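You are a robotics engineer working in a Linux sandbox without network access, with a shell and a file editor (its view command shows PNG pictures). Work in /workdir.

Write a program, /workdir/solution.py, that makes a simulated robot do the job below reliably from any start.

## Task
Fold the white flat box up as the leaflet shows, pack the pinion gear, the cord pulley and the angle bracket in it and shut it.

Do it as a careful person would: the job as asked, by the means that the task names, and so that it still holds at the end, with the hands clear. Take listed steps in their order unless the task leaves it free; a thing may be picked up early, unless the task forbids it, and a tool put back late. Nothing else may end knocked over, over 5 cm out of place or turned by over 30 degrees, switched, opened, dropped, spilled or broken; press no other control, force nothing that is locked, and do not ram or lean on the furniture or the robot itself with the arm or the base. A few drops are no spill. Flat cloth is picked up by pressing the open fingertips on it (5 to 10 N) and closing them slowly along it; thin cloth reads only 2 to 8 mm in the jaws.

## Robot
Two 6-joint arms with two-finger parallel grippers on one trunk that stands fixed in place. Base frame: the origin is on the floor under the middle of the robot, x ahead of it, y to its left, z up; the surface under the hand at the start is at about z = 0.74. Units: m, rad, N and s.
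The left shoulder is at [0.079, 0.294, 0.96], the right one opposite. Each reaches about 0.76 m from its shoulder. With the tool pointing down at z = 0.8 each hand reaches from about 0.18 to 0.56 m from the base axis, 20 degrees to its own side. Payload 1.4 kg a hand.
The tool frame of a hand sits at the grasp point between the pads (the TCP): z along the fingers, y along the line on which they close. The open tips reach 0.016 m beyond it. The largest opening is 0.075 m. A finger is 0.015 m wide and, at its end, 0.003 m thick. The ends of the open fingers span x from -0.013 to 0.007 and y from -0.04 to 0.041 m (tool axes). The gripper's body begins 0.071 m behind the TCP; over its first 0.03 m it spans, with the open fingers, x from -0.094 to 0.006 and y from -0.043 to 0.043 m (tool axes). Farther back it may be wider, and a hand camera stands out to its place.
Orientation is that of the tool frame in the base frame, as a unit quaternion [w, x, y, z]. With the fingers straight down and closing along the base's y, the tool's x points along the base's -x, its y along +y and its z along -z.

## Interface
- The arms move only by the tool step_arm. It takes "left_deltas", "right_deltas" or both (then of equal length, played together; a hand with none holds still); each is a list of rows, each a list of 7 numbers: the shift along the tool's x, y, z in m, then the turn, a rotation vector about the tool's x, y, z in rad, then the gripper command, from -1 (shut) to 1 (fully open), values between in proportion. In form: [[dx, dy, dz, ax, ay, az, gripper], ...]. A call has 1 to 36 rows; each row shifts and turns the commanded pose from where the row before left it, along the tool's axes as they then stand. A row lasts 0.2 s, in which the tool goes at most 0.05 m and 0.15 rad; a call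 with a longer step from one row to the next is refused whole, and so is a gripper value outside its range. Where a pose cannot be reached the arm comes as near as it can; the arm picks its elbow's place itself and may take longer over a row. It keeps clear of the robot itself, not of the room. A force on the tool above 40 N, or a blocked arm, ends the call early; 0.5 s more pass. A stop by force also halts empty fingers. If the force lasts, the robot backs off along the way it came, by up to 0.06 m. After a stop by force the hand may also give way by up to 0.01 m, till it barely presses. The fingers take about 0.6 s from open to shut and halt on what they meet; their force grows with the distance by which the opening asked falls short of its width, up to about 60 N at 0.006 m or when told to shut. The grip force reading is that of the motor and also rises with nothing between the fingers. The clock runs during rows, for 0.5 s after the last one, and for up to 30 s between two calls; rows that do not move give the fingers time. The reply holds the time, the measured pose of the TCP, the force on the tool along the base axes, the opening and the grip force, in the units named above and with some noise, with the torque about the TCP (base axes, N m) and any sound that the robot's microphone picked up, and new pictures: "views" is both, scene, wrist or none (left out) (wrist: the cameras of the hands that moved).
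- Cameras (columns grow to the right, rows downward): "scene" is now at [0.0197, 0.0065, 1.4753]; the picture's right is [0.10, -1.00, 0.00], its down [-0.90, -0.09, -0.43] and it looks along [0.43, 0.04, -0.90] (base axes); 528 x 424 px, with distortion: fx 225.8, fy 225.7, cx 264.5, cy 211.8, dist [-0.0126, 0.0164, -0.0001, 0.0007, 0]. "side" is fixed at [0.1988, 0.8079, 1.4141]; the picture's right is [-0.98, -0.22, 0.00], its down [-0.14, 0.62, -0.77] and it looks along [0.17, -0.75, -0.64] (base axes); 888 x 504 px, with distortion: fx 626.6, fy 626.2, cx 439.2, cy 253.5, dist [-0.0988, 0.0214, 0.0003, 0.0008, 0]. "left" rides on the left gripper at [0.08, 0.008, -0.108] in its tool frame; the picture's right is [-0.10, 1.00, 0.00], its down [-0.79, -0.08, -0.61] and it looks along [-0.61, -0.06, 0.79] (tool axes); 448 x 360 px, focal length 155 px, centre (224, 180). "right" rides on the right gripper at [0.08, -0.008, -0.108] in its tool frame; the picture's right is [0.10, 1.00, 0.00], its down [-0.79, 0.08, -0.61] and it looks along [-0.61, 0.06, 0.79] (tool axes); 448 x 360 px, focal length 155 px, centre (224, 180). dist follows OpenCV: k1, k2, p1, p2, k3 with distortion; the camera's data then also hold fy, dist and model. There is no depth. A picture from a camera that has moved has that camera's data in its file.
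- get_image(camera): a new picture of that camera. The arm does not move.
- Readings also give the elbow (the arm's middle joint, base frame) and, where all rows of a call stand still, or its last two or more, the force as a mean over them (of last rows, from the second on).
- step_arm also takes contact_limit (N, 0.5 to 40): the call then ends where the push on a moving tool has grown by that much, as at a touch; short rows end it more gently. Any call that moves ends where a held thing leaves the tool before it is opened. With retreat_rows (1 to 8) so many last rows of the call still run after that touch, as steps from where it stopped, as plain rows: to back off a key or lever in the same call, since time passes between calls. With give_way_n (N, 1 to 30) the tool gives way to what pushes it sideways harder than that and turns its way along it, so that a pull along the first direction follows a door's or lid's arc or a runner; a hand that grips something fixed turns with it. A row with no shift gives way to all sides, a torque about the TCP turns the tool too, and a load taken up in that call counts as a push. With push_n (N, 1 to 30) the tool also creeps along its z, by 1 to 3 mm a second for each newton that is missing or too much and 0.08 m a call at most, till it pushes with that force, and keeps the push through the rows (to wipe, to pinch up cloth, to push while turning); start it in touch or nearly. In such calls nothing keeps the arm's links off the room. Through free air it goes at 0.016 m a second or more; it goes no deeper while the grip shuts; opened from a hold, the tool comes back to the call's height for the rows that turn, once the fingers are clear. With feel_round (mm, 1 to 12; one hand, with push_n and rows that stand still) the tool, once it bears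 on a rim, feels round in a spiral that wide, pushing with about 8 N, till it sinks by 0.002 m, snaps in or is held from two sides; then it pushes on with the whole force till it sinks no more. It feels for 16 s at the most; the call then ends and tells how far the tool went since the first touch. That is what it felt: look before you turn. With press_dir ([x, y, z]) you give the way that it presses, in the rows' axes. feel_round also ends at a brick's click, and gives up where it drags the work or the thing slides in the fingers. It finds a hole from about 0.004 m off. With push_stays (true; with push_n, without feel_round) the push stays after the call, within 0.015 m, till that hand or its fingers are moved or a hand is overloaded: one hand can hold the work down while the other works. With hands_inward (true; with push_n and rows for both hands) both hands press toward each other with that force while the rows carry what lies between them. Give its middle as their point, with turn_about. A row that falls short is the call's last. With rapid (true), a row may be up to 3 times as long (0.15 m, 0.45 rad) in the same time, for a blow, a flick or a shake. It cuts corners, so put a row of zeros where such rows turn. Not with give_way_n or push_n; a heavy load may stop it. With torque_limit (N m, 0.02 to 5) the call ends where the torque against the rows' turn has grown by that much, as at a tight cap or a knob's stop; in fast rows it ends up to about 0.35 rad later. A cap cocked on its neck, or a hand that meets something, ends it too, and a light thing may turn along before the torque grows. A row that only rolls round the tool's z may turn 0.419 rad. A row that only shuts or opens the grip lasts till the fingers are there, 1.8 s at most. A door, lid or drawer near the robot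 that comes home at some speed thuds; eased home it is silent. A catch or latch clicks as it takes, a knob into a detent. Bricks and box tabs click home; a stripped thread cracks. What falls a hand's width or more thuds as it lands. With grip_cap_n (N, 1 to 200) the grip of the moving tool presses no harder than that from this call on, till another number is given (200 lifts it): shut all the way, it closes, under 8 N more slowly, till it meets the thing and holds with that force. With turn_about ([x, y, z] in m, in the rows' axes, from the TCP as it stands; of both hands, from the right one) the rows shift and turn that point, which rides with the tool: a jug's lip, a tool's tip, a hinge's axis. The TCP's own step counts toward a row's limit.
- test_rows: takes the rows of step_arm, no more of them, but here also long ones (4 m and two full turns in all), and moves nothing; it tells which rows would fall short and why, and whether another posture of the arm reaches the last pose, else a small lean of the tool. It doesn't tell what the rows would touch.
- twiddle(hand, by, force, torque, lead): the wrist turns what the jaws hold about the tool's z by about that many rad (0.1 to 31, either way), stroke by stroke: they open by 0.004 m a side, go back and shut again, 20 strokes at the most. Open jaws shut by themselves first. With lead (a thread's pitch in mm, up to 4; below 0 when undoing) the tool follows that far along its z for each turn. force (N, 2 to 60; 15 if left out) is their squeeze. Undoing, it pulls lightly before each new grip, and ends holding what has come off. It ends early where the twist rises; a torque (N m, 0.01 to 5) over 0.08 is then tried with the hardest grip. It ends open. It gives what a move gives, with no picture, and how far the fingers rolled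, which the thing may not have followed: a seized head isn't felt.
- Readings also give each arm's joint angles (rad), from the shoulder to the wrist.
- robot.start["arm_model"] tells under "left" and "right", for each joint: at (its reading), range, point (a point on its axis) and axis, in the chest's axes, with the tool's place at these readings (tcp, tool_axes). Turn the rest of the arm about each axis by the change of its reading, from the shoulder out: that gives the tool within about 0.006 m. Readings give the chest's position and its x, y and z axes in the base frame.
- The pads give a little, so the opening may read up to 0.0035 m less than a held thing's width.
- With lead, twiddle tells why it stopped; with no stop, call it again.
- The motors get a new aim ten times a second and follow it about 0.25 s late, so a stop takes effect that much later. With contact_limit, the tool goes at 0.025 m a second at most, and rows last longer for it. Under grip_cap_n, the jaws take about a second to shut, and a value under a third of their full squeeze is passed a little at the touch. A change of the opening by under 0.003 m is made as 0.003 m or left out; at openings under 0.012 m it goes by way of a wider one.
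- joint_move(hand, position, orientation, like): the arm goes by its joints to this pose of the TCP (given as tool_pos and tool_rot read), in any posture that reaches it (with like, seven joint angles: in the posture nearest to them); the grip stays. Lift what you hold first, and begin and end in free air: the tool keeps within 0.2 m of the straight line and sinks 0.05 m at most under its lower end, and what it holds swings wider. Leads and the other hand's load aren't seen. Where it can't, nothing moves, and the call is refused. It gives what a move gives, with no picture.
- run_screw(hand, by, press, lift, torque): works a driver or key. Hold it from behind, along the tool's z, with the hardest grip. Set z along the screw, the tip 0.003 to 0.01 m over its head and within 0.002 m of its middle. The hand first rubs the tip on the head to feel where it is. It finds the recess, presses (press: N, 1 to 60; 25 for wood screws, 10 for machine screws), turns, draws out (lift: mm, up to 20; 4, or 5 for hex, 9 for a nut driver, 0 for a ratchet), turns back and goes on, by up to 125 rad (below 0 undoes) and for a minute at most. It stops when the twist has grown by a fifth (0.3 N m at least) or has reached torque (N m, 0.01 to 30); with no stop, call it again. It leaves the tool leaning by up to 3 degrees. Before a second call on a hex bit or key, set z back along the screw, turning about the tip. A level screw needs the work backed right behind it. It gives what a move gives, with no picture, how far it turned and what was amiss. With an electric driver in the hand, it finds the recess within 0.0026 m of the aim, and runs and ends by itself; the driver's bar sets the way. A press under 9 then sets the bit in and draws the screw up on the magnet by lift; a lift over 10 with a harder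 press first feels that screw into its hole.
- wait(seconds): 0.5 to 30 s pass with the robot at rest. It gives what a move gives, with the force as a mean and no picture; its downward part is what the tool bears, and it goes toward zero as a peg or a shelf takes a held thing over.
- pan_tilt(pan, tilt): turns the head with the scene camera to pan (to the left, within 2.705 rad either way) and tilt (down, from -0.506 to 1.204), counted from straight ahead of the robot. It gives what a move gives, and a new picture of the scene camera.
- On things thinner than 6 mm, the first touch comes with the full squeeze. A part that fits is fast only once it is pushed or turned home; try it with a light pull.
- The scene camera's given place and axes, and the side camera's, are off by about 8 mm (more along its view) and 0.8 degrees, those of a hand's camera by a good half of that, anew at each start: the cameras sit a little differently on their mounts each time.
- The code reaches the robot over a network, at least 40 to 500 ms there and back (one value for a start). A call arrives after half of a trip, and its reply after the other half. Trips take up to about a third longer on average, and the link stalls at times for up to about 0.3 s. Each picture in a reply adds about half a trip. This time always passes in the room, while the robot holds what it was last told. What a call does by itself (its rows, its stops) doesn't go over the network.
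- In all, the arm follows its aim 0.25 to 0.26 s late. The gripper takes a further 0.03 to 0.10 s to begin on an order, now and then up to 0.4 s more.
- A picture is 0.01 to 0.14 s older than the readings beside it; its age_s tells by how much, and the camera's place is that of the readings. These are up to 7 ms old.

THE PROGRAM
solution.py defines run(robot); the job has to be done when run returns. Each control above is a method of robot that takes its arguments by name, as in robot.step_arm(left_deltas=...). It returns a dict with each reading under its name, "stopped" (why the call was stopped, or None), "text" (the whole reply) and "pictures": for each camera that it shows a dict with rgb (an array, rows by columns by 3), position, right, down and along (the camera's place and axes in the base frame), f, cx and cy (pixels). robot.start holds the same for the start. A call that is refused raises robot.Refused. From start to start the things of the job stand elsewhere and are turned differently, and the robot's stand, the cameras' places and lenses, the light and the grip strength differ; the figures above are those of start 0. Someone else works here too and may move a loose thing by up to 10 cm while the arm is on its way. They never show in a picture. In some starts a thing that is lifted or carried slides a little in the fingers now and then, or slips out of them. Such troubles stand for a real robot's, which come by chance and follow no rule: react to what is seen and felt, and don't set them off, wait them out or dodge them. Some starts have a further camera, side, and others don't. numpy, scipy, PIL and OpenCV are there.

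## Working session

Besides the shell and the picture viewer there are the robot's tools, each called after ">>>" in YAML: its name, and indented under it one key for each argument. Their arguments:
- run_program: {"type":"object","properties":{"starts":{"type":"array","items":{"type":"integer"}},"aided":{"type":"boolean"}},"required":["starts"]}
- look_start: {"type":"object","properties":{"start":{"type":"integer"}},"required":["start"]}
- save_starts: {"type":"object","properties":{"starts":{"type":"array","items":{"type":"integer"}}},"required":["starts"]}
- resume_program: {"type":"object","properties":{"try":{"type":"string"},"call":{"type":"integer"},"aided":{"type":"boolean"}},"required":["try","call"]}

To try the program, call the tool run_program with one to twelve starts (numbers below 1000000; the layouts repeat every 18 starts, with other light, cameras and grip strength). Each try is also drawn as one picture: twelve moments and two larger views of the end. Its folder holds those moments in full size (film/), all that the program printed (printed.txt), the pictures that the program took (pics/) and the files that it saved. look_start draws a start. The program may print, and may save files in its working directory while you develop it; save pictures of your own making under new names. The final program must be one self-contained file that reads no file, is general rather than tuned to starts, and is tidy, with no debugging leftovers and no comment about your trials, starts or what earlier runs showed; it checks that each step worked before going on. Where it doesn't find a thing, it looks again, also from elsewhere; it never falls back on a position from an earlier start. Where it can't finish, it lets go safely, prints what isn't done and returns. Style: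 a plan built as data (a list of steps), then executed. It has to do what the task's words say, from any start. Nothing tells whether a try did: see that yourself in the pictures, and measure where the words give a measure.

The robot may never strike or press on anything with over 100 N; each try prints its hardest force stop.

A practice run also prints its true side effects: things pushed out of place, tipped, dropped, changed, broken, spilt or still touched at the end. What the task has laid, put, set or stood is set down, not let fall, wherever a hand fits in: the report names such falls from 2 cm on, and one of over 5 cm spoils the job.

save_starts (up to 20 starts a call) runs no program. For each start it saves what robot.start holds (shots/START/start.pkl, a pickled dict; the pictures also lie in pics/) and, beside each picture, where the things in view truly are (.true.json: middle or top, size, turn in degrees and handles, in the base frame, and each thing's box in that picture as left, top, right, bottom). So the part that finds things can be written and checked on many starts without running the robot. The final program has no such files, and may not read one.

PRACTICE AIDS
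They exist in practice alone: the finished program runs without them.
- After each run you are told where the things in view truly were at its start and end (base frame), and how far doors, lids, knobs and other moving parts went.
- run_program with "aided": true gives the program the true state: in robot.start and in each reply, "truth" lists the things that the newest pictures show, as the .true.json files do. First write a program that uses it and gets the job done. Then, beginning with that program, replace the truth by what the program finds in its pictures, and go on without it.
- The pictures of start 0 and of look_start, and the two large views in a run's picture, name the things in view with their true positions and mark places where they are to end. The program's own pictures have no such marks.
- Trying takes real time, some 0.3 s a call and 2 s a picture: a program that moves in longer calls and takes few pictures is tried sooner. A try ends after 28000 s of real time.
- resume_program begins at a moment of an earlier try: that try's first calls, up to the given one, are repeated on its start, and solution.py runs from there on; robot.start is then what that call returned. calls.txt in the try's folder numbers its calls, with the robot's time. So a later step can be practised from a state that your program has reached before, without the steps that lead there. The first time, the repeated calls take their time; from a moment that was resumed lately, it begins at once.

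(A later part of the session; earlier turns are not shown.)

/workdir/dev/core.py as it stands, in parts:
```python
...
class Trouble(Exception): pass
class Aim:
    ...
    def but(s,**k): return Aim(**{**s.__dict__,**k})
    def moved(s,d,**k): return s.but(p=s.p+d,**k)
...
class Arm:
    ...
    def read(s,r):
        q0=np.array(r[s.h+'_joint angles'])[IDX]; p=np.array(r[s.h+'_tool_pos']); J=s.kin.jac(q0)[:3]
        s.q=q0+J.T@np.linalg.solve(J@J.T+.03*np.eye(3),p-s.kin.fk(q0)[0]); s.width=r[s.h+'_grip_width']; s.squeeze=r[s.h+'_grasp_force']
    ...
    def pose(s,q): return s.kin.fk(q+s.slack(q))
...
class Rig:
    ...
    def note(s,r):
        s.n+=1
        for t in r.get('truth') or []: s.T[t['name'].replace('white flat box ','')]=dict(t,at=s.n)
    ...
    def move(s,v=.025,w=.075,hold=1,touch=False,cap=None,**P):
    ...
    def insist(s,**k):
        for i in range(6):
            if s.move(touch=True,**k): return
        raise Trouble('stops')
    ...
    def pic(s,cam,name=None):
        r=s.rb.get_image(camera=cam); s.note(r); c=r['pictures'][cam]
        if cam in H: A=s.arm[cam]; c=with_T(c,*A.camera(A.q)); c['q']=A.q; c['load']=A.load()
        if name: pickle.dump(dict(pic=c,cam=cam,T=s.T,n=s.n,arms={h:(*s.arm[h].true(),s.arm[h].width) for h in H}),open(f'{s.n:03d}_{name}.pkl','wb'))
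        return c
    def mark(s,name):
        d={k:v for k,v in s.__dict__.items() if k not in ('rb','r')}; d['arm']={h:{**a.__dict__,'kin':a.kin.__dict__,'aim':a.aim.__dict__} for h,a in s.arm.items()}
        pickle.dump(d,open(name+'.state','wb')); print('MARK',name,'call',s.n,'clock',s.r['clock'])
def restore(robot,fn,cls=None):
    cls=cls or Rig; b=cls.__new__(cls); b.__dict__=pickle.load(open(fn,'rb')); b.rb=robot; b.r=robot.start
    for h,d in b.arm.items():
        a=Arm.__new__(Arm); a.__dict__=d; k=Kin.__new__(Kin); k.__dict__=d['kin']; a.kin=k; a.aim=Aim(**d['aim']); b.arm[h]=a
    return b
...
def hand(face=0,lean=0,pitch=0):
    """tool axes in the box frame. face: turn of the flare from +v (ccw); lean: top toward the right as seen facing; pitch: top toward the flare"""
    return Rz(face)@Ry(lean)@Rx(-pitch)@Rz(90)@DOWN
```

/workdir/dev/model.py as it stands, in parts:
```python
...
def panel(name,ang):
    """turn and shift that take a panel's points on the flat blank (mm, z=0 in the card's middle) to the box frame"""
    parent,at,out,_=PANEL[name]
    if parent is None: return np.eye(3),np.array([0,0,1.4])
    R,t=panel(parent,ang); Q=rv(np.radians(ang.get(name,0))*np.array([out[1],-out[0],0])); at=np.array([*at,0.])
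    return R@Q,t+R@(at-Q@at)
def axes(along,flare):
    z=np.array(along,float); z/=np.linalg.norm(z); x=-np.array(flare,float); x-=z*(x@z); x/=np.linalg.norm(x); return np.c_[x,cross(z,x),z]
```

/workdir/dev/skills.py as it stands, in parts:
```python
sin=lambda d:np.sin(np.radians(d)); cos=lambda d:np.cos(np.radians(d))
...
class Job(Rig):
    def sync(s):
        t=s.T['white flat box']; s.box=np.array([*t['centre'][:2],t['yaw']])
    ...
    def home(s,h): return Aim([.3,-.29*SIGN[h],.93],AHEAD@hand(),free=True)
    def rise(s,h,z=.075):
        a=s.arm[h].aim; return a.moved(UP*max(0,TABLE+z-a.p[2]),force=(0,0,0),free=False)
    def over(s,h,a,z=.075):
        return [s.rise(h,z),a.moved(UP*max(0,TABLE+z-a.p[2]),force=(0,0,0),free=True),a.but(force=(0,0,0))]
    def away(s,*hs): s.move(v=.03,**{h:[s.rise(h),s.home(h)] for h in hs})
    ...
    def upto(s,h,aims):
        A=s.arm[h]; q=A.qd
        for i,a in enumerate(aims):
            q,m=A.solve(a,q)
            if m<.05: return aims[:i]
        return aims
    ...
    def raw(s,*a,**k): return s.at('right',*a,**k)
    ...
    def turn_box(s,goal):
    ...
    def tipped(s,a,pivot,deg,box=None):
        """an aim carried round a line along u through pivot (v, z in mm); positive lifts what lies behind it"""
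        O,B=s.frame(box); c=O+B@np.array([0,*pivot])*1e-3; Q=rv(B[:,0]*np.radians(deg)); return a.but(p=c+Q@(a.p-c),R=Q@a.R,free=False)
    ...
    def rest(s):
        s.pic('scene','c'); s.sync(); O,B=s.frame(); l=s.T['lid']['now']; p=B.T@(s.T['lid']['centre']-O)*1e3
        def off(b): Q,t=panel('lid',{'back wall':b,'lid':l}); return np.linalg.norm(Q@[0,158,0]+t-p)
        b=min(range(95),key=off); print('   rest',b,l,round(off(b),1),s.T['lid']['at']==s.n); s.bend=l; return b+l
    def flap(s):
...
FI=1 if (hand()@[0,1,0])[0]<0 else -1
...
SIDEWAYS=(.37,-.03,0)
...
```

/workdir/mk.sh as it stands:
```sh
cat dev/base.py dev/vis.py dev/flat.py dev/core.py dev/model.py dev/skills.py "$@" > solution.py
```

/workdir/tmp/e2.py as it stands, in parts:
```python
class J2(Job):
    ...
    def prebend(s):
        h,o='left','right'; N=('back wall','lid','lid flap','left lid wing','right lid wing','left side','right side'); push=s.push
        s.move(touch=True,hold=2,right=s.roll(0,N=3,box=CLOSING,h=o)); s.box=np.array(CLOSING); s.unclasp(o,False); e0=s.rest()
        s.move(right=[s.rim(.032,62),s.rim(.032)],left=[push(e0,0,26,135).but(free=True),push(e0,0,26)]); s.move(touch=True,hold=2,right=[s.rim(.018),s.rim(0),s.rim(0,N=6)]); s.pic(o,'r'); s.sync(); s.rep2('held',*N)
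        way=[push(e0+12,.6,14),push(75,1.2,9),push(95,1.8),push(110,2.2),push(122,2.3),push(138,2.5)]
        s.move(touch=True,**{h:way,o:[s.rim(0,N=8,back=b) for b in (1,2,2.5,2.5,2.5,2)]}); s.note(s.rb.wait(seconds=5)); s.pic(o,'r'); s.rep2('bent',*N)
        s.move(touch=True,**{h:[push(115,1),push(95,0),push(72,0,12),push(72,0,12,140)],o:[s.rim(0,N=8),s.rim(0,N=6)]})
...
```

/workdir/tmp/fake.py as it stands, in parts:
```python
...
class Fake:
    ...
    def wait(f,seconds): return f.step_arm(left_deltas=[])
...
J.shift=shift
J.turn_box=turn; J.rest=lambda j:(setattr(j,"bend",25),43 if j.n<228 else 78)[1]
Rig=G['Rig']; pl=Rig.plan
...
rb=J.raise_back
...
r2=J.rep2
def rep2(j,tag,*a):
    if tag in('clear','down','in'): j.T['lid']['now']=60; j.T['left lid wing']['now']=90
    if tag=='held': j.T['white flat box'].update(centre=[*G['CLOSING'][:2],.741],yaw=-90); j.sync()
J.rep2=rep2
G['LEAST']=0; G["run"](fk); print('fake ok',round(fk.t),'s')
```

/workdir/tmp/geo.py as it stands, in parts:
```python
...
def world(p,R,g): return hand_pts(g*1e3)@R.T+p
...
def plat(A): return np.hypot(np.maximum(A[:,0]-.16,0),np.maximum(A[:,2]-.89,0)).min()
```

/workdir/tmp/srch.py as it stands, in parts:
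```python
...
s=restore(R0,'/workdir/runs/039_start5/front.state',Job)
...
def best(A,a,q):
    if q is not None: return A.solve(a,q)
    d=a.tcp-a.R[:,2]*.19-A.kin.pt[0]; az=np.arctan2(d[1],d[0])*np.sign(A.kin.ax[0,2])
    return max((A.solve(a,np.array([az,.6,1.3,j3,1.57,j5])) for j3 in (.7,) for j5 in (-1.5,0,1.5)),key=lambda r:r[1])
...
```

```bash
cd /workdir; cat > tmp/s4.py <<'E'
exec(open('/workdir/tmp/srch.py').read())
def holder(u=0,pitch=0,lean=0):
    a=s.raw((u,-59.3,19),hand(-90,lean,pitch),0,0); A=s.arm['right']; q,m=best(A,a,None); return geo.world(*A.pose(q),.009),m
def wingR(k,be,fl): return axes((-k*sin(be),-cos(be),0),(fl*k*cos(be),-fl*sin(be),0))
def score(n,p,R,seq,o):
    A=s.arm['left']; q=None; w=np.array([9,9,9.])
    for e,f in seq:
        b=min(e,55+(e-55)*.4); Q,t=panel(n,{'back wall':b,'lid':e-b,n:f}); a=s.raw(Q@[*p,0]+t,Q@R,0,0); q,m=best(A,a,q)
        if m<.1: return
        P=geo.world(*A.pose(q),.003); w=np.minimum(w,[m,geo.plat(P),geo.gap(P,o)])
        if w[1]<.03 or w[2]<.04 or P[:,2].min()<.75: return
    return w
import sys
k=int(sys.argv[1]); n=('right' if k>0 else 'left')+' lid wing'
for yaw in (40,20,0,-20,-40,-60):
  for x in (.33,.37,.41,.45):
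   for y in (-.09,-.03,.03,.09):
    s.box=np.array([x,y,yaw]); o,m=holder(); out=[]
    if m<.15: continue
    for be,fl in ((30,1),(45,1),(35,-1),(50,-1)):
        for e in (50,):
            w=score(n,(k*100,186),wingR(k,be,fl),[(e,w) for w in (152,120,90,55,15)],o)
            if w is not None: out.append(f'{be}/{fl}:{w[0]:.2f},{w[1]*1e3:.0f},{w[2]*1e3:.0f}')
    if out: print(k,yaw,x,y,round(m,2),*out,flush=True)
E
(python3 tmp/s4.py 1 > tmp/o1.txt & python3 tmp/s4.py -1 > tmp/o2.txt; wait); cat tmp/o1.txt tmp/o2.txt
```

```text
1 40 0.37 -0.09 0.78 30/1:0.68,53,75 45/1:0.27,57,51
1 40 0.37 -0.03 0.68 30/1:0.66,53,75 45/1:0.28,57,51
1 40 0.37 0.03 0.54 30/1:0.50,53,75 45/1:0.20,57,51
1 40 0.41 -0.09 0.66 30/1:0.58,92,75 45/1:0.11,88,51
1 40 0.41 -0.03 0.55 30/1:0.57,92,75 45/1:0.14,88,51
1 40 0.41 0.03 0.32 30/1:0.52,92,75
1 40 0.45 -0.09 0.5 30/1:0.45,131,75
1 40 0.45 -0.03 0.31 30/1:0.45,131,75
1 20 0.33 -0.09 0.93 30/1:0.43,45,75
1 20 0.33 -0.03 0.85 30/1:0.34,45,75
1 20 0.33 0.03 0.74 30/1:0.23,45,75
1 20 0.33 0.09 0.59 30/1:0.11,45,75
1 20 0.37 -0.09 0.84 30/1:0.27,84,75
1 20 0.37 -0.03 0.75 30/1:0.19,84,75
```

```bash
cd /workdir; python3 - <<'E'
t=open('tmp/s4.py').read(); t=t[:t.index('import sys\nk=')]
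open('tmp/s4lib.py','w').write(t)
E
cat > tmp/s5.py <<'E'
exec(open('/workdir/tmp/s4lib.py').read())
k=-1; n='left lid wing'
for yaw in eval(sys.argv[1]):
  for x in (.37,.41,.45,.48):
   for y in (-.15,-.09,-.03,.03):
    s.box=np.array([x,y,yaw]); o,m=holder(-30); out=[]
    if m<.15: continue
    for be,fl in ((20,1),(30,1)):
        for e in (45,55,65):
            w=score(n,(k*100,186),wingR(k,be,fl),[(e,w) for w in (15,152,120,90,55)],o)
            if w is not None: out.append(f'{be}/e{e}:{w[0]:.2f},{w[1]*1e3:.0f},{w[2]*1e3:.0f}')
    if out: print(k,yaw,x,y,round(m,2),*out,flush=True)
E
(python3 tmp/s5.py "(0,15,30)" > tmp/o1.txt & python3 tmp/s5.py "(45,60,-15)" > tmp/o2.txt; wait); cat tmp/o1.txt tmp/o2.txt
```

```text
-1 0 0.45 -0.15 0.82 20/e45:0.23,54,114 20/e55:0.19,56,80
-1 0 0.45 -0.09 0.77 20/e45:0.10,54,114 20/e55:0.12,56,80
-1 0 0.48 -0.15 0.73 20/e45:0.17,84,114
-1 15 0.45 -0.09 0.72 20/e65:0.29,32,47
-1 15 0.45 -0.03 0.63 20/e65:0.38,32,47
-1 15 0.45 0.03 0.5 20/e65:0.32,32,47
-1 15 0.48 -0.15 0.68 20/e45:0.56,38,114 20/e55:0.42,47,80 30/e45:0.42,31,95
-1 15 0.48 -0.09 0.62 20/e45:0.47,38,114 20/e55:0.47,47,80 20/e65:0.17,60,47 30/e45:0.41,31,95 30/e55:0.16,38,63
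-1 15 0.48 -0.03 0.51 20/e45:0.35,38,114 20/e55:0.36,47,80 20/e65:0.29,60,47 30/e45:0.36,31,95 30/e55:0.18,38,63
-1 15 0.48 0.03 0.3 20/e45:0.18,38,114 20/e55:0.21,47,80 20/e65:0.24,60,47 30/e45:0.19,31,95 30/e55:0.16,38,63
-1 30 0.48 -0.09 0.55 20/e65:0.29,47,47
-1 30 0.48 -0.03 0.42 20/e65:0.40,47,47
-1 45 0.48 -0.09 0.48 20/e65:0.17,52,47
-1 45 0.48 -0.03 0.28 20/e65:0.39,52,47
-1 60 0.45 -0.03 0.42 20/e65:0.27,46,47
-1 60 0.48 -0.09 0.41 20/e55:0.35,45,80
```

```bash
cd /workdir; cat > tmp/s5.py <<'E'
exec(open('/workdir/tmp/s4lib.py').read())
n='lid flap'
for yaw in eval(sys.argv[1]):
  for x in (.34,.38,.42):
   for y in (-.15,-.09,-.03):
    s.box=np.array([x,y,yaw]); o,m=holder(20); out=[]
    if m<.15: continue
    for be in (30,45,60):
      for fl in (1,-1):
        for u in (0,-45):
            R=axes((sin(be),-cos(be),0),(fl*cos(be),fl*sin(be),0)); w=score(n,(u,229),R,[(42,105),(50,70),(55,35),(55,5)],o)
            if w is not None and w[0]>.2: out.append(f'{be}/{fl}/{u}:{w[0]:.2f},{w[1]*1e3:.0f},{w[2]*1e3:.0f}')
    if out: print(yaw,x,y,round(m,2),*out,flush=True)
E
(python3 tmp/s5.py "(10,-10,-30)" > tmp/o1.txt & python3 tmp/s5.py "(-50,-70)" > tmp/o2.txt; wait); cat tmp/o1.txt tmp/o2.txt
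```

```text
10 0.42 -0.09 0.67 60/1/0:0.27,56,64
10 0.42 -0.03 0.57 60/1/0:0.26,56,64
-10 0.38 -0.15 0.91 60/1/0:0.33,36,64
-10 0.38 -0.09 0.86 60/1/0:0.38,36,64
-10 0.38 -0.03 0.8 60/1/0:0.37,36,63
-10 0.42 -0.15 0.8 45/1/-45:0.38,68,56 60/1/0:0.38,76,64 60/1/-45:0.33,32,67
-10 0.42 -0.09 0.76 45/1/-45:0.38,68,56 60/1/0:0.44,76,63 60/1/-45:0.38,32,67
-10 0.42 -0.03 0.68 45/1/-45:0.41,68,56 60/1/0:0.51,76,63 60/1/-45:0.34,32,67
-30 0.34 -0.15 0.87 60/1/0:0.63,33,63
-30 0.34 -0.09 0.95 60/1/0:0.59,33,63
-30 0.34 -0.03 0.96 60/1/0:0.41,33,63
-30 0.38 -0.15 0.97 45/1/-45:0.51,56,56 60/1/0:0.71,73,63 60/1/-45:0.66,34,67
-30 0.38 -0.09 0.94 45/1/-45:0.57,56,56 60/1/0:0.61,73,63 60/1/-45:0.52,34,67
-30 0.38 -0.03 0.88 45/1/-45:0.66,56,56 60/1/0:0.44,73,63 60/1/-45:0.34,34,67
-30 0.42 -0.15 0.88 45/1/-45:0.57,93,56 60/1/0:0.78,113,63 60/1/-45:0.72,74,67
-30 0.42 -0.09 0.84 45/1/-45:0.64,93,56 60/1/0:0.64,113,63 60/1/-45:0.54,74,67
-30 0.42 -0.03 0.78 45/1/-45:0.73,93,56 60/1/0:0.50,113,63 60/1/-45:0.39,74,67
-50 0.34 -0.15 0.73 45/1/-45:0.82,61,56 60/1/0:0.60,80,63 60/1/-45:0.48,54,67
-50 0.34 -0.09 0.78 45/1/-45:0.73,61,56 60/1/0:0.45,80,63 60/1/-45:0.33,54,67
-50 0.34 -0.03 0.61 45/1/-45:0.53,61,56 60/1/0:0.32,80,63
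-50 0.38 -0.15 0.91 45/1/-45:0.85,98,56 60/1/0:0.65,117,63 60/1/-45:0.53,90,67
-50 0.38 -0.09 0.82 45/1/-45:0.77,98,56 60/1/0:0.52,117,63 60/1/-45:0.40,90,67
-50 0.38 -0.03 0.67 45/1/-45:0.65,98,56 60/1/0:0.41,117,63 60/1/-45:0.29,90,67
-50 0.42 -0.15 0.95 45/1/-45:0.82,137,56 60/1/0:0.72,156,63 60/1/-45:0.59,128,67
-50 0.42 -0.09 0.86 45/1/-45:0.76,137,56 60/1/0:0.60,156,63 60/1/-45:0.47,128,67
-50 0.42 -0.03 0.72 45/1/-45:0.69,137,56 60/1/0:0.50,156,63 60/1/-45:0.38,128,67
-70 0.34 -0.15 0.57 45/1/-45:0.68,109,56 60/1/0:0.63,125,63 60/1/-45:0.51,110,67
-70 0.34 -0.09 0.36 45/1/-45:0.64,109,56 60/1/0:0.51,125,63 60/1/-45:0.41,110,67
-70 0.34 -0.03 0.19 45/1/-45:0.55,109,56 60/1/0:0.42,125,63 60/1/-45:0.34,110,67
-70 0.38 -0.15 0.61 45/1/-45:0.35,145,56 60/1/0:0.63,164,63 60/1/-45:0.59,149,67
-70 0.38 -0.09 0.42 45/1/-45:0.44,145,56 60/1/0:0.56,164,63 60/1/-45:0.51,149,67
-70 0.38 -0.03 0.26 45/1/-45:0.34,145,56 60/1/0:0.49,164,63 60/1/-45:0.44,149,67
-70 0.42 -0.15 0.64 60/1/0:0.45,203,63 60/1/-45:0.57,188,67
-70 0.42 -0.09 0.47 60/1/0:0.54,203,63 60/1/-45:0.50,188,67
-70 0.42 -0.03 0.32 60/1/0:0.48,203,63 60/1/-45:0.45,188,67
```

```bash
cd /workdir; grep -H MARK runs/04[0-3]*/printed.txt runs/039*/printed.txt; tail -12 runs/042_start5/solution.py | cut -c1-250; cat runs/042_start5/printed.txt | cut -c1-200 | head -60
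```

```text
runs/040_start5/printed.txt:MARK packed call 203 clock 403.3
runs/040_start5/printed.txt:MARK up call 214 clock 423.2
runs/040_start5/printed.txt:MARK wing call 218 clock 433.7
runs/042_start5/printed.txt:MARK packed call 184 clock 403.8
runs/043_start5/printed.txt:MARK up call 195 clock 423.7
runs/043_start5/printed.txt:MARK wing call 200 clock 435.1
runs/043_start5/printed.txt:MARK flap call 210 clock 460.8
runs/039_start5/printed.txt:MARK pinched call 144 clock 304.6
runs/039_start5/printed.txt:MARK pried call 151 clock 312.8
runs/039_start5/printed.txt:MARK front call 156 clock 320.6
            s.insist(v=.015,hold=2,**{h:[push(*x) for x in part],o:s.fence(14,2.5*sin(part[-1][0]))}); s.pic(o,'r'); s.rep2(f'lid{part[-1][0]}',*N)
        s.mark('tucked'); s.insist(**{o:[s.fence(),s.fence(z=52,v=-66),s.fence(z=75,v=-66).moved([0,-.05,0])]}); s.pic(o,'r'); s.rep2('alone',*N)
        s.insist(hold=3,**{h:push(180,16)}); s.pic(o,'r'); s.rep2('pressed',*N); s.note(s.rb.wait(seconds=8)); s.insist(**{h:[push(180,0),s.rise(h,.12)]}); s.pic(o,'r'); s.rep2('free',*N)
FI=1 if (hand()@[0,1,0])[0]<0 else -1
PLACE=(.352,0,-90); FACING=(.36,0,-90)
SIDEWAYS=(.37,-.03,0)
def run(robot):
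    s=restore(robot,'/workdir/runs/039_start5/front.state',Job); s.sync(); s.seat(); s.turn_box(FACING); s.away('right')
    for h in H:
        a=s.press(OTHER[h],(55,140),10,hand(10,35)); s.move(touch=True,**{OTHER[h]:s.over(OTHER[h],a.moved(.008*UP))+[a]}); s.sync(); s.ear(h,1,89); s.away(*H)
    s.sync(); s.mark('packed')
    s.raise_back(); s.mark('wing'); s.flap(); s.mark('flap'); s.left_wing(); s.mark('wings'); s.close(); s.away(*H); s.pic('scene','c'); s.rep2('end','back wall','lid','lid flap')
   !! 157 ['heard: click, click']
158 seated r[ -4 -60  40] F[  0   0 -23] w0.0 g42 fw=89 wt=88 iw=91 box[373  -8 742] -3 t0
160 free r[  0 -60  86] F[-1  1  5] w0.0 g42 fw=89 wt=88 iw=91 box[372  -9 742] -3 t0
165 turned r[  8.  -75.   63.9] F[-1.2 -0.6  3.8] w24.8 g0 right side=91 box[357   1 741] -89 t0
to 75.2
168 round l[59.7 68.1 20.2] F[-0.7  0.2 -2.9] w30.2 g0 left back ear=75 box[356   1 742] -89 t0
169 shut l[60.7 66.3 17.4] F[-0.  -0.2  0.1] w2.2 g54 left back ear=75 box[357   1 742] -89 t0
to 150
172 turned l[74.7 34.1 18.4] F[0.3 0.3 1.1] w2.2 g54 left back ear=150 left side=90 box[357   1 742] -89 t1
174 ear l[60.3 57.1 62.4] F[ 0.3 -0.3  3.7] w22.0 g0 left back ear=89 left side=90 box[357   1 742] -89 t0
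to 73.9
177 round r[61.5 64.1 17. ] F[-0.4  0.1 -2. ] w30.2 g0 right back ear=74 box[356   1 742] -89 t0
178 shut r[63.2 64.1 15.9] F[ 0.2 -0.5  3. ] w2.2 g54 right back ear=75 box[355   3 744] -90 t1
to 146
181 turned r[71.5 42.  17.8] F[ 0.2 -0.7 -0.3] w2.2 g54 right back ear=141 right side=89 box[356  -3 743] -88 t2
183 ear r[60.3 59.7 63.3] F[-0.1 -0.6  3.8] w22.0 g0 right back ear=83 right side=91 box[356  -2 742] -88 t0
MARK packed call 184 clock 403.8
188 tilted l[-61 -67  18] F[  6   3 -12] w8.6 g54 r[150 148  13] F[-1  1  0] w40.0 g0 bw=-1 l=-1 rlw=0 box[352   0 752] -88 t9
191 level l[-59 -62  16] F[-4  0 -1] w8.6 g54 r[114 146  24] F[-1  0  2] w40.3 g1 bw=12 l=8 rlw=4 box[353  -5 741] -88 t0
193 up60 l[-59 -62  16] F[-4  0 -1] w8.6 g54 r[115 117  88] F[-2 -1  0] w40.3 g1 bw=49 l=10 rlw=6 box[352  -5 742] -88 t0
195 up106 l[-59 -63  17] F[-4  0 -1] w8.6 g53 r[113  34 114] F[-3  1 -2] w40.3 g1 bw=49? l=13 rlw=5 box[350  -7 742] -90 t0
Traceback (most recent call last):
  File "solution.py", line 559, in run
    s.raise_back(); s.mark('wing'); s.flap(); s.mark('flap'); s.left_wing(); s.mark('wings'); s.close(); s.away(*H); s.pic('scene','c'); s.rep2('end','back wall','lid','lid flap')
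    ~~~~~~~~~~~~^^
  File "solution.py", line 516, in raise_back
    if s.T['back wall']['now']<50: raise Trouble('back')
                                   ^^^^^^^^^^^^^^^^^^^^^
<run_path>.Trouble: back
```

```bash
cd /workdir; cat > tmp/e3.py <<'E'
N7=('back wall','lid','lid flap','left lid wing','right lid wing')
class J2(Job):
    bend=0
    def lid(s,e,**more):
        b=min(e-s.bend*min(1,e/50),88); return {'back wall':b,'lid':e-b,**{k.replace('_',' '):v for k,v in more.items()}}
    def rim(s,g=0,z=19,N=3,tilt=0,box=None): return s.tipped(s.raw((0,-59.3,z),hand(-90),0,g,(0,0,-N),box=box),(-64,0),tilt,box)
    def clasp(s):
        s.move(right=[s.rise('right',.09),s.rim(.03,62,0).but(free=True),s.rim(.03,N=0)]); s.move(touch=True,hold=2,right=[s.rim(.016,N=0),s.rim(N=0),s.rim()])
    def slide(s,goal,**other):
        goal=np.array(goal,float); s.move(touch=True,w=.1,hold=2,right=[s.rim(N=2,box=goal)],**other); s.box=goal
    def raise_back(s):
        s.bend=9
        def under(e,f=0,out=0,v=222):
            Q,t=panel('lid',s.lid(e)); return s.raw(Q@[0,v,-1.4-out]+t,hand(-90,np.interp(e,[30,90],[-57,-40])),-FI,0,f*Q[:,2],.005)
        low=lambda v:under(0,0,-12,v)
        s.clasp(); s.move(touch=True,w=.06,right=s.rim(N=2,tilt=10),left=s.over('left',low(268),.06)); s.pic('left','l'); s.rep2('tilted',*N7)
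        s.move(touch=True,left=low(224)); s.move(touch=True,right=s.rim(N=6,tilt=-1),left=under(18,1)); s.pic('left','l'); s.rep2('level',*N7)
        s.move(touch=True,hold=3,left=[under(e,1.3) for e in (35,50,65,80,95,108)]); s.note(s.rb.wait(seconds=4)); s.pic('scene','c'); s.rep2('up',*N7)
        s.move(touch=True,left=[under(85,.5),under(62),under(45),under(45,0,0,290)],right=s.rim())
    def fold_wing(s,k,be,box):
        n=('right' if k>0 else 'left')+' lid wing'; R=axes((-k*sin(be),-cos(be),0),(k*cos(be),-sin(be),0)); s.slide(box,left=s.home('left')); e=s.rest()
        def at(w,g=0,back=0):
            Q,t=panel(n,{**s.lid(e),n:w}); return s.raw(Q@(np.array([k*102,184,0])-back*R[:,2])+t,Q@R,0,g)
        s.move(left=[at(15,.036,50).but(free=True)]); s.pic('left','l'); s.move(left=at(15,.036)); s.move(touch=True,hold=2,left=[at(15,.012),at(15),None]); s.rep2('pinched',*N7)
        way=s.upto('left',[at(w) for w in (45,75,105,135,*range(140,157,2))]); print('to',len(way))
        s.move(touch=True,w=.135,hold=2,left=way[:4]+way[-1:]); s.note(s.rb.wait(seconds=10)); s.pic('left','l'); s.rep2('turned',*N7)
        s.move(touch=True,w=.135,left=[at(125),at(96),at(96,.024),None,at(96,.024,55)]); s.pic('left','l'); s.rep2('rest',*N7); s.sync()
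    def fold_flap(s,box):
        R=axes((sin(60),-cos(60),0),(cos(60),sin(60),0)); s.slide(box,left=s.home('left')); e0=s.rest()
        def at(e,f,g=0,back=0):
            Q,t=panel('lid flap',s.lid(e,lid_flap=f)); return s.raw(Q@(np.array([0,229,0])+back*np.array([-.4,.9,0]))+t,Q@R,0,g)
        s.move(left=[at(e0,5,.044,35).but(free=True)]); s.pic('left','l'); s.move(left=at(e0,5,.044)); s.move(touch=True,hold=2,left=[at(e0,5,.014),at(e0,5),None]); s.rep2('pinched',*N7)
        s.move(touch=True,w=.135,hold=3,left=[at(e0,35),at(e0-3,70),at(e0-8,107)]); s.pic('scene','c'); s.rep2('turned',*N7)
        s.move(touch=True,w=.135,left=[at(e0-3,80),at(e0,58),at(e0,58,.03),None,at(e0,58,.03,35)]); s.pic('left','l'); s.rep2('rest',*N7); s.sync()
    def vee(s,e,fwd=0,down=0,back=0,S=50):
        def spot(name,v,e): Q,t=panel(name,s.lid(e)); return Q@[0,v,-1.4]+t
        E=max(e,122); d=spot('lid',100+S,E)-spot('back wall',85,E); g=np.linalg.norm(d); R=hand(-90,np.degrees(np.arctan2(-d[1],d[2]))-90)
        return s.raw(spot('lid',100+S,e)-d/2-back*R[:,2],R,0,g*1e-3,(0,-fwd,-down))
    def blade(s,v,z,f=0,down=0): return s.raw((0,v,z),hand(0,0,-52),grip=.044,force=(0,f,-down),off=TIP+[-.004,0,0])
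    def shut(s,box):
        s.slide(box,left=s.home('left')); s.move(touch=True,right=[s.rim(N=0),s.rim(.026,N=0),None,s.rim(.026,65,0)]); e0=s.rest(); V,B=s.vee,s.blade
        s.move(right=[B(-95,70).but(free=True),B(-80,30),B(-67,30)],left=[V(e0,back=110).moved(.02*UP,free=True),V(e0,back=60),V(e0,back=10)]); s.pic('right','r'); s.pic('left','l'); s.rep2('ready',*N7); s.sync(); s.mark('ready')
        for part in (((e0+5,1,.3),(78,2,1),(92,3,1.8),(107,4,2.5),(122,5,3)),((140,5,3.5),(157,4,4),(157,1.2,4))):
            s.move(touch=True,hold=2,left=[V(*x) for x in part],right=[B(-64,30,x[1]) for x in part]); s.pic('right','r'); s.rep2(f'vee{part[-1]}',*N7)
        s.sync(); s.move(touch=True,right=[B(-74,32),B(-76,52),B(-68,52)]); s.pic('right','r'); s.rep2('blade',*N7)
        for part in (((157,-60,51,3),),((159,-50,50,6.5),),((166,-50,49,6.5),),((172,-52,49,5),)):
            s.move(touch=True,v=.012,hold=2,left=[V(e,f,4+(e>160)*2) for e,v,z,f in part],right=[B(v,z,f) for e,v,z,f in part]); s.pic('right','r'); s.rep2(f'tuck{part[-1]}',*N7)
        s.move(touch=True,left=V(172,1,5),right=[B(-60,50),B(-80,60)]); s.pic('right','r'); s.rep2('alone',*N7); s.mark('tucked')
        if s.T['lid flap']['now']<72: raise Trouble('flap')
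        s.move(touch=True,hold=3,left=V(181,1.5,11)); s.pic('right','r'); s.rep2('home',*N7); s.note(s.rb.wait(seconds=5))
        s.move(touch=True,left=[V(180),V(180).moved([0,.008,.01]),V(180).moved([0,.02,.05])]); s.pic('right','r'); s.rep2('free',*N7)
def run(robot):
    s=restore(robot,'/workdir/runs/042_start5/packed.state',J2); s.sync(); s.turn_box(SIDEWAYS)
    s.raise_back(); s.mark('up'); s.fold_wing(1,25,(.36,-.09,25)); s.fold_wing(-1,20,(.47,-.09,10)); s.mark('wings'); s.fold_flap((.39,-.1,-30)); s.mark('flap')
    s.shut((.37,-.02,0)); s.away(*H); s.note(s.rb.wait(seconds=10)); s.pic('scene','c'); s.rep2('end',*N7)
E
python3 - <<'E'
t=open('tmp/fake.py').read()
t=t.replace('J.rest=lambda j:(setattr(j,"bend",25),43 if j.n<228 else 78)[1]','J.rest=lambda j:(setattr(j,"bend",4),55)[1]')
a=t.index('def rep2(j'); b=t.index('J.rep2=rep2')
t=t[:a]+"def rep2(j,tag,*a):\n    j.T['lid flap']['now']=85; j.T['white flat box'].update(centre=[*j.box[:2],.741],yaw=j.box[2])\n"+t[b:]
t=t.replace('J.rest=lambda j:(','J.rest=lambda j:(rep2(j,0),').replace('55)[1]','55)[2]')
open('tmp/fake.py','w').write(t)
E
sh mk.sh tmp/e3.py; python3 tmp/fake.py 5
```

```text
tight at call 197 hands/platform/table/commanded/leaflet [ 44. 109.  54.  41. 190.] raise_back 579
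to 13
to 13
tight at call 226 hands/platform/table/commanded/leaflet [ 45.  76.  55.  45. 207.] fold_flap 594
tight at call 243 hands/platform/table/commanded/leaflet [ 68. 109.  43.  33. 189.] shut 608
tight at call 245 hands/platform/table/commanded/leaflet [ 66. 109.  42.  33. 191.] shut 608
fake ok 120 s
```

>>> resume_program:
  try: "042_start5"
  call: 184
  aided: true

```text
start 5: the program crashed; ended at 541 s after 70 calls; force stops 0; side effects: none; picture: runs/052_start5/film.png
truly, at the start (base frame, m): white flat box middle [0.326, -0.022, 0.741], turned -68.0 degrees; pinion gear middle [0.318, 0.199, 0.751], turned 121.0 degrees; white flat box inside top [0.327, -0.022, 0.743], turned -68.0 degrees; cord pulley middle [0.202, -0.224, 0.75], turned 76.0 degrees; angle bracket middle [0.3, -0.235, 0.751], turned 76.0 degrees; white flat box left side middle [0.286, 0.075, 0.741], turned to 0.0 degrees (shut 90.0, open 0.0); white flat box left back ear middle [0.361, 0.105, 0.741], turned to 0.0 degrees (shut 90.0, open 0.0); white flat box right front ear middle [0.289, -0.15, 0.741], turned to 0.0 degrees (shut 90.0, open 0.0); white flat box back wall middle [0.401, 0.008, 0.741], turned to -0.0 degrees (shut 90.0, open 0.0); white flat box left front ear middle [0.21, 0.044, 0.741], turned to 0.0 degrees (shut 90.0, open 0.0); white flat box left lid wing middle [0.438, 0.126, 0.741], turned to 0.0 degrees (shut 90.0, open 0.0); white flat box right side middle [0.365, -0.12, 0.741], turned to 0.0 degrees (shut 90.0, open 0.0); white flat box lid middle [0.472, 0.037, 0.741], turned to -0.0 degrees (shut 90.0, open 0.0); white flat box front wall middle [0.25, -0.053, 0.741], turned to -0.0 degrees (shut 90.0, open 0.0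); white flat box wall top middle [0.23, -0.061, 0.741], turned to -0.0 degrees (shut 90.0, open 0.0); white flat box right back ear middle [0.44, -0.089, 0.741], turned to 0.0 degrees (shut 90.0, open 0.0)
truly, at the end (base frame, m): white flat box middle [0.371, -0.194, 0.741], turned -2.0 degrees; white flat box inside top [0.371, -0.193, 0.743], turned -2.0 degrees; cord pulley middle [0.202, -0.224, 0.75], turned 76.0 degrees; angle bracket middle [0.301, -0.277, 0.751], turned 88.0 degrees; white flat box back wall middle [0.374, -0.119, 0.755], turned to 47.0 degrees (shut 90.0, open 0.0); white flat box lid middle [0.376, -0.07, 0.813], turned to 3.8 degrees (shut 90.0, open 0.0); white flat box left back ear middle [0.309, -0.132, 0.76], turned to 89.1 degrees (shut 90.0, open 0.0); white flat box right back ear middle [0.439, -0.137, 0.76], turned to 86.1 degrees (shut 90.0, open 0.0); white flat box lid flap middle [0.378, -0.038, 0.872], turned to 54.2 degrees (shut 90.0, open 0.0); white flat box left lid wing middle [0.294, -0.076, 0.824], turned to 91.3 degrees (shut 90.0, open 0.0); white flat box right lid wing middle [0.457, -0.083, 0.824], turned to 92.4 degrees (shut 90.0, open 0.0); white flat box left side middle [0.285, -0.191, 0.76], turned to 90.5 degrees (shut 90.0, open 0.0); white flat box right side middle [0.457, -0.198, 0.76], turned to 90.2 degrees (shut 90.0, open 0.0); white flat box wall top middle [0.368, -0.254, 0.779], turned to 86.7 degrees (shut 90.0, open 0.0); white flat box inner wall middle [0.369, -0.25, 0.761], turned to 92.2 degrees (shut 90.0, open 0.0); leaflet middle [0.745, -0.16, 0.873], turned -75.0 degrees
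truly, parts that move: white flat box left side turns from 90 (shut) to 0 (open) degrees: 0 at the start, 0 to 90.5 on the way, 90.5 at the end; white flat box left back ear turns from 90 (shut) to 0 (open) degrees: 0 at the start, 0 to 90.1 on the way, 89.1 at the end; white flat box right front ear turns from 90 (shut) to 0 (open) degrees: 0 at the start, 0 to 0 on the way, 0 at the end; white flat box back wall turns from 90 (shut) to 0 (open) degrees: -0 at the start, -1.2 to 90.7 on the way, 47 at the end; white flat box left front ear turns from 90 (shut) to 0 (open) degrees: 0 at the start, 0 to 0 on the way, 0 at the end; white flat box left lid wing turns from 90 (shut) to 0 (open) degrees: 0 at the start, 0 to 153 on the way, 91.3 at the end; white flat box right side turns from 90 (shut) to 0 (open) degrees: 0 at the start, 0 to 90.9 on the way, 90.2 at the end; white flat box lid turns from 90 (shut) to 0 (open) degrees: -0 at the start, -1.3 to 15.4 on the way, 3.8 at the end
x[471 -84 742] 11 t0
MARK wings call 222 clock 497.4
   rest 46 3.5 0.6 True
228 pinched l[  2 172 129] F[ 2 -1 -1] w2.2 g54 r[ -2 -60  18] F[ 0  0 -4] w8.6 g54 bw=47 l=4 lf=4 llw=91 rlw=92 box[ 393 -101  742] -30 t0
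230 turned l[  2 164 110] F[-2  0  1] w2.2 g54 r[ -2 -60  18] F[ 0  0 -4] w8.6 g54 bw=38 l=5 lf=106 llw=91 rlw=92 box[ 393 -101  742] -31 t0
232 rest l[-14 151 155] F[-6 -1  4] w29.9 g0 r[ -2 -60  18] F[ 0  0 -4] w8.6 g54 bw=44 l=4 lf=54 llw=91 rlw=92 box[ 393 -101  742] -31 t0
MARK flap call 232 clock 514.5
   rest 43 3.0 0.8 True
238 ready l[ -1 149  35] F[ 0 -2  0] w61.9 g0 r[ -2 -68  29] F[ 1  2 -2] w42.5 g0 bw=43 l=3 lf=54 llw=91 rlw=92 box[373 -23 742] -1 t0
MARK ready call 238 clock 525.1
240 vee(122, 5, 3) l[-5 46 48] F[-1 -1 -2] w65.2 g0 r[  2 -47  42] F[0 1 0] w42.5 g0 bw=52 l=4 lf=54 llw=91 rlw=92 box[373 -19 790] 0 t51
242 vee(157, 1.2, 4) l[-3 43 29] F[0 2 0] w59.0 g0 r[  3 -56  35] F[0 0 0] w42.5 g0 bw=51 l=4 lf=54 llw=91 rlw=92 box[373 -49 778] -1 t36
244 blade l[-4 69 29] F[0 2 0] w59.0 g0 r[  2 -69  52] F[ 0  1 -2] w42.5 g0 bw=47 l=3 lf=54 llw=91 rlw=92? box[ 370 -167  741] -4 t0
246 tuck(157, -60, 51, 3) l[-2 38 36] F[ 0 -1 -2] w59.0 g0 r[ -2 -53  54] F[ 0  1 -1] w42.5 g0 bw=47 l=3 lf=54 llw=91 rlw=92 box[ 369 -178  741] -4 t0
248 tuck(159, -50, 50, 6.5) l[-1 26 41] F[-1 -1 -1] w59.0 g0 r[  0 -31  62] F[ 0  2 -1] w42.5 g0 bw=49 l=3 lf=54 llw=91 rlw=92 box[ 369 -186  742] -4 t0
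250 tuck(166, -50, 49, 6.5) l[-1 25 36] F[-1 -1 -3] w55.8 g0 r[  0 -31  62] F[ 0  2 -1] w42.5 g0 bw=48 l=7 lf=54 llw=91 rlw=92 box[ 369 -188  741] -4 t0
252 tuck(172, -52, 49, 5) l[-3 28 28] F[-1 -1 -3] w55.8 g0 r[  0 -36  61] F[ 0  0 -1] w42.5 g0 bw=48 l=7 lf=54 llw=91 rlw=92 box[ 371 -192  741] -2 t0
254 alone l[-6 42 22] F[ 0  1 -1] w56.2 g0 r[  2 -81  62] F[0 0 0] w42.5 g0 bw=47 l=4 lf=54 llw=91 rlw=92 box[ 371 -194  741] -2 t0
MARK tucked call 254 clock 540.8
Traceback (most recent call last):
  File "solution.py", line 616, in run
    s.shut((.37,-.02,0)); s.away(*H); s.note(s.rb.wait(seconds=10)); s.pic('scene','c'); s.rep2('end',*N7)
    ~~~~~~^^^^^^^^^^^^^^
  File "solution.py", line 610, in shut
    if s.T['lid flap']['now']<72: raise Trouble('flap')
                                  ^^^^^^^^^^^^^^^^^^^^^
<run_path>.Trouble: flap
```

```bash
cd /workdir; head -24 runs/052_start5/printed.txt | cut -c1-200; python3 dev/sheet.py 052_start5 l 4 400 224
```

```text
189 turned r[18.6 99.1 62.7] F[ 1.  -1.4  4.4] w24.8 g0 right side=91 box[371 -30 742] -1 t0
193 tilted l[  0 268  12] F[1 1 1] w0.0 g41 r[  0 -64  19] F[0 0 0] w8.6 g54 bw=-0 l=0 lf=0 llw=0 rlw=0 box[371 -31 752] -1 t9
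196 level l[ -4 214  48] F[0 0 1] w0.0 g41 r[  0 -61  18] F[ 0  0 -3] w8.6 g54 bw=12 l=10 lf=1 llw=0 rlw=0 box[371 -32 742] -1 t0
199 up l[ -1  28 156] F[ 0 -2 -2] w0.0 g41 r[  0 -61  18] F[ 0  0 -3] w8.6 g54 bw=91 l=15 lf=2 llw=0 rlw=0 box[372 -32 742] -1 t0
MARK up call 200 clock 439.0
   rest 47 3.5 1.2 True
206 pinched l[ 99 138  96] F[0 0 0] w2.2 g54 r[ -1 -64  18] F[ 0  0 -3] w8.6 g54 bw=48 l=2 lf=1 llw=0? rlw=14 box[361 -85 742] 25 t0
to 13
209 turned l[ 65 138  99] F[-2  0  4] w2.2 g54 r[ -1 -65  19] F[ 0  0 -3] w8.6 g54 bw=48 l=3 lf=-10 llw=0? rlw=155 box[361 -87 742] 26 t0
211 rest l[ 75 140 158] F[1 1 2] w24.1 g0 r[ -2 -66  19] F[ 0  0 -3] w8.6 g54 bw=47 l=4 lf=-1 llw=0? rlw=92 box[361 -88 742] 26 t0
   rest 47 3.6 2.0 True
217 pinched l[-101  137   96] F[ 2 -2 -3] w2.2 g54 r[ -3 -66  18] F[0 0 0] w8.6 g54 bw=52 l=-1 lf=-1 llw=14 rlw=92? box[470 -85 742] 11 t0
to 13
220 turned l[-62 134  97] F[0 0 1] w2.2 g54 r[ -3 -66  18] F[0 0 0] w8.6 g54 bw=47 l=2 lf=-10 llw=153 rlw=92? box[470 -84 742] 11 t1
222 rest l[-77 144 156] F[0 1 4] w24.1 g0 r[ -2 -66  18] F[0 0 0] w8.6 g54 bw=46 l=4 lf=-1 llw=91 rlw=92? box[471 -84 742] 11 t0
MARK wings call 222 clock 497.4
   rest 46 3.5 0.6 True
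228 pinched l[  2 172 129] F[ 2 -1 -1] w2.2 g54 r[ -2 -60  18] F[ 0  0 -4] w8.6 g54 bw=47 l=4 lf=4 llw=91 rlw=92 box[ 393 -101  742] -30 t0
230 turned l[  2 164 110] F[-2  0  1] w2.2 g54 r[ -2 -60  18] F[ 0  0 -4] w8.6 g54 bw=38 l=5 lf=106 llw=91 rlw=92 box[ 393 -101  742] -31 t0
232 rest l[-14 151 155] F[-6 -1  4] w29.9 g0 r[ -2 -60  18] F[ 0  0 -4] w8.6 g54 bw=44 l=4 lf=54 llw=91 rlw=92 box[ 393 -101  742] -31 t0
MARK flap call 232 clock 514.5
   rest 43 3.0 0.8 True
238 ready l[ -1 149  35] F[ 0 -2  0] w61.9 g0 r[ -2 -68  29] F[ 1  2 -2] w42.5 g0 bw=43 l=3 lf=54 llw=91 rlw=92 box[373 -23 742] -1 t0
MARK ready call 238 clock 525.1
```

View /workdir/tmp/a.png

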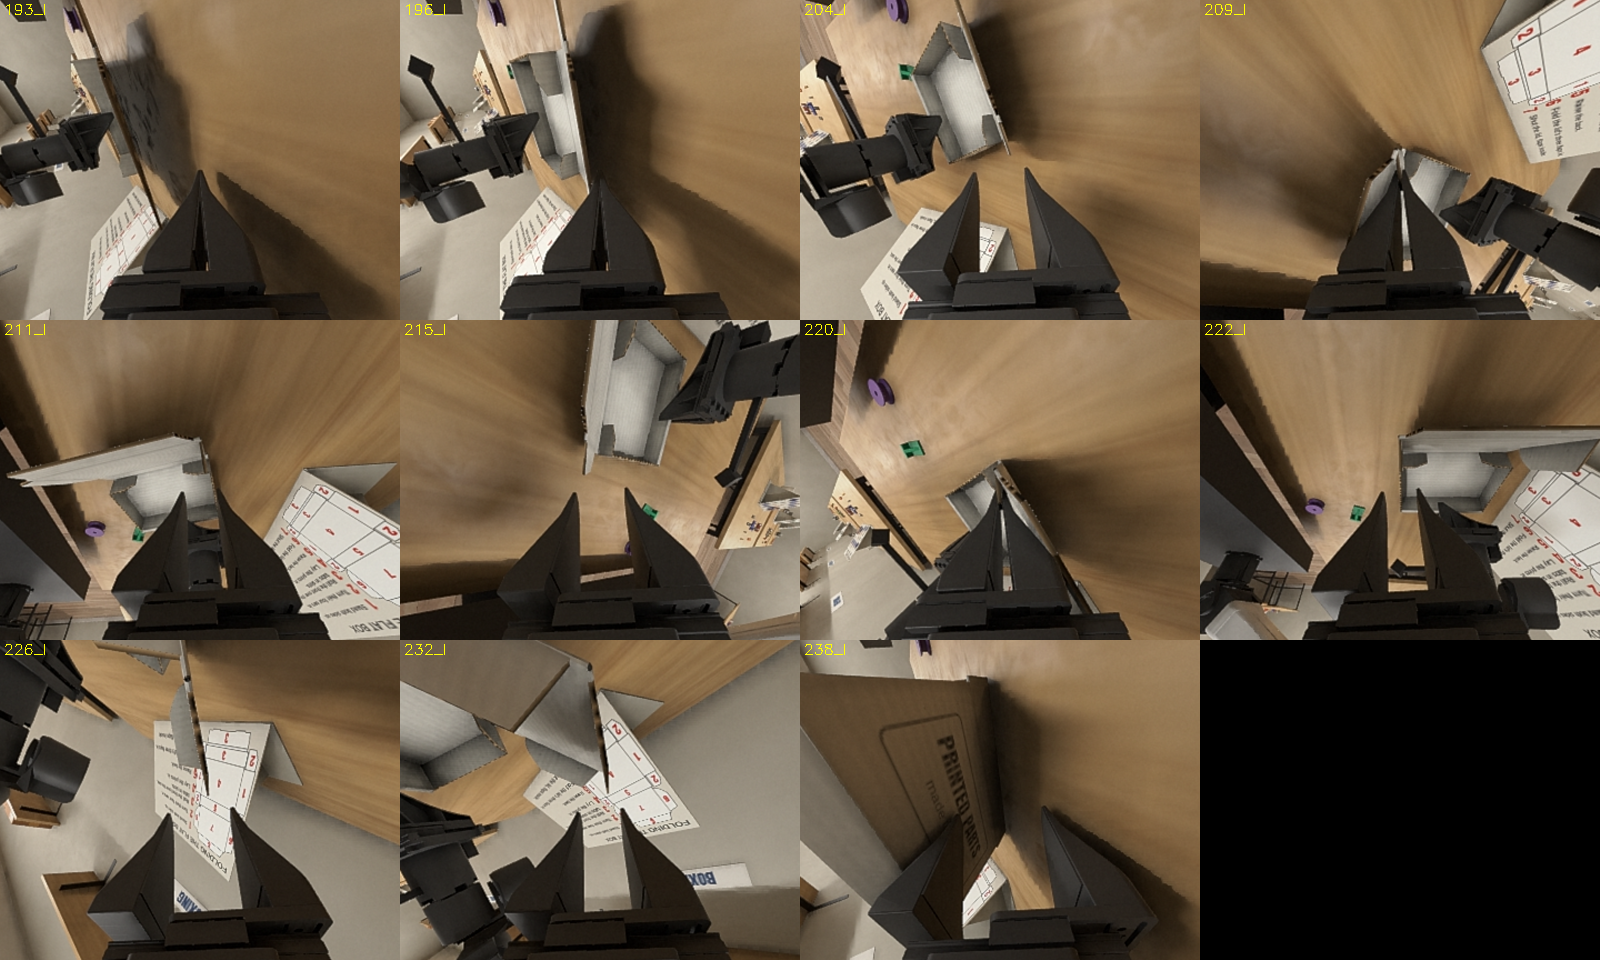

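```bash
cd /workdir
python3 - <<'E'
t=open('tmp/e3.py').read()
a=t.index('    def shut(s,box)'); b=t.index('        for part in (((157,-60')
t=t[:a]+'''    def hook(s,lean,f): return s.raw((0,-64,19+lean/26),hand(-90,lean),-FI,(13*cos(lean)+19*sin(lean))*1e-3,(0,f,-1))
    def shut(s,box):
        s.slide(box,left=s.home('left')); e0=s.rest(); V,B,K=s.vee,s.blade,s.hook; way=((e0+5,1,0),(78,2,.5),(92,3,1.6),(104,3.8,2.6))
        s.move(left=[V(e0,back=110).moved(.02*UP,free=True),V(e0,back=60),V(e0,back=10)])
        s.move(touch=True,hold=2,left=[V(*x) for x in way],right=[s.rim().but(force=K(0,x[1]).force-2*UP) for x in way]); s.pic('right','r'); s.rep2('upright',*N7)
        s.insist(w=.1,right=[K(0,3.8),K(15,3.8),K(32,3.8),K(52,3.8)]); s.pic('right','r'); s.rep2('hooked',*N7)
        for part in (((122,5,3),),((140,5,3.5),(153,4,4),(157,1.2,4))):
            s.insist(hold=2,left=[V(*x) for x in part],right=[K(52,x[1]) for x in part]); s.pic('right','r'); s.rep2(f'vee{part[-1]}',*N7)
        s.sync(); a=K(52,0); s.insist(w=.13,right=[a.moved(-.035*a.R[:,2]+.006*UP,force=(0,0,0)),B(-84,53),B(-68,52)]); s.pic('right','r'); s.rep2('blade',*N7); s.mark('blade')
'''+t[b:]
t=t.replace("s.move(touch=True,v=.012,hold=2,left=[V(e,f","s.insist(v=.012,hold=2,left=[V(e,f")
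a=t.index('def run(robot)')
t=t[:a]+'''def run(robot):
    s=restore(robot,'/workdir/runs/052_start5/flap.state',J2); s.sync()
    s.shut((.37,-.02,0)); s.away(*H); s.note(s.rb.wait(seconds=10)); s.pic('scene','c'); s.rep2('end',*N7)
'''
open('tmp/e4.py','w').write(t)
E
sed -i 's/55)\[2\]/46)[2]/' tmp/fake.py; sh mk.sh tmp/e4.py; python3 tmp/fake.py 5
```

```text
tight at call 247 hands/platform/table/commanded/leaflet [ 68. 109.  43.  33. 189.] insist 236
tight at call 249 hands/platform/table/commanded/leaflet [ 66. 109.  42.  33. 191.] insist 236
fake ok 39 s
```

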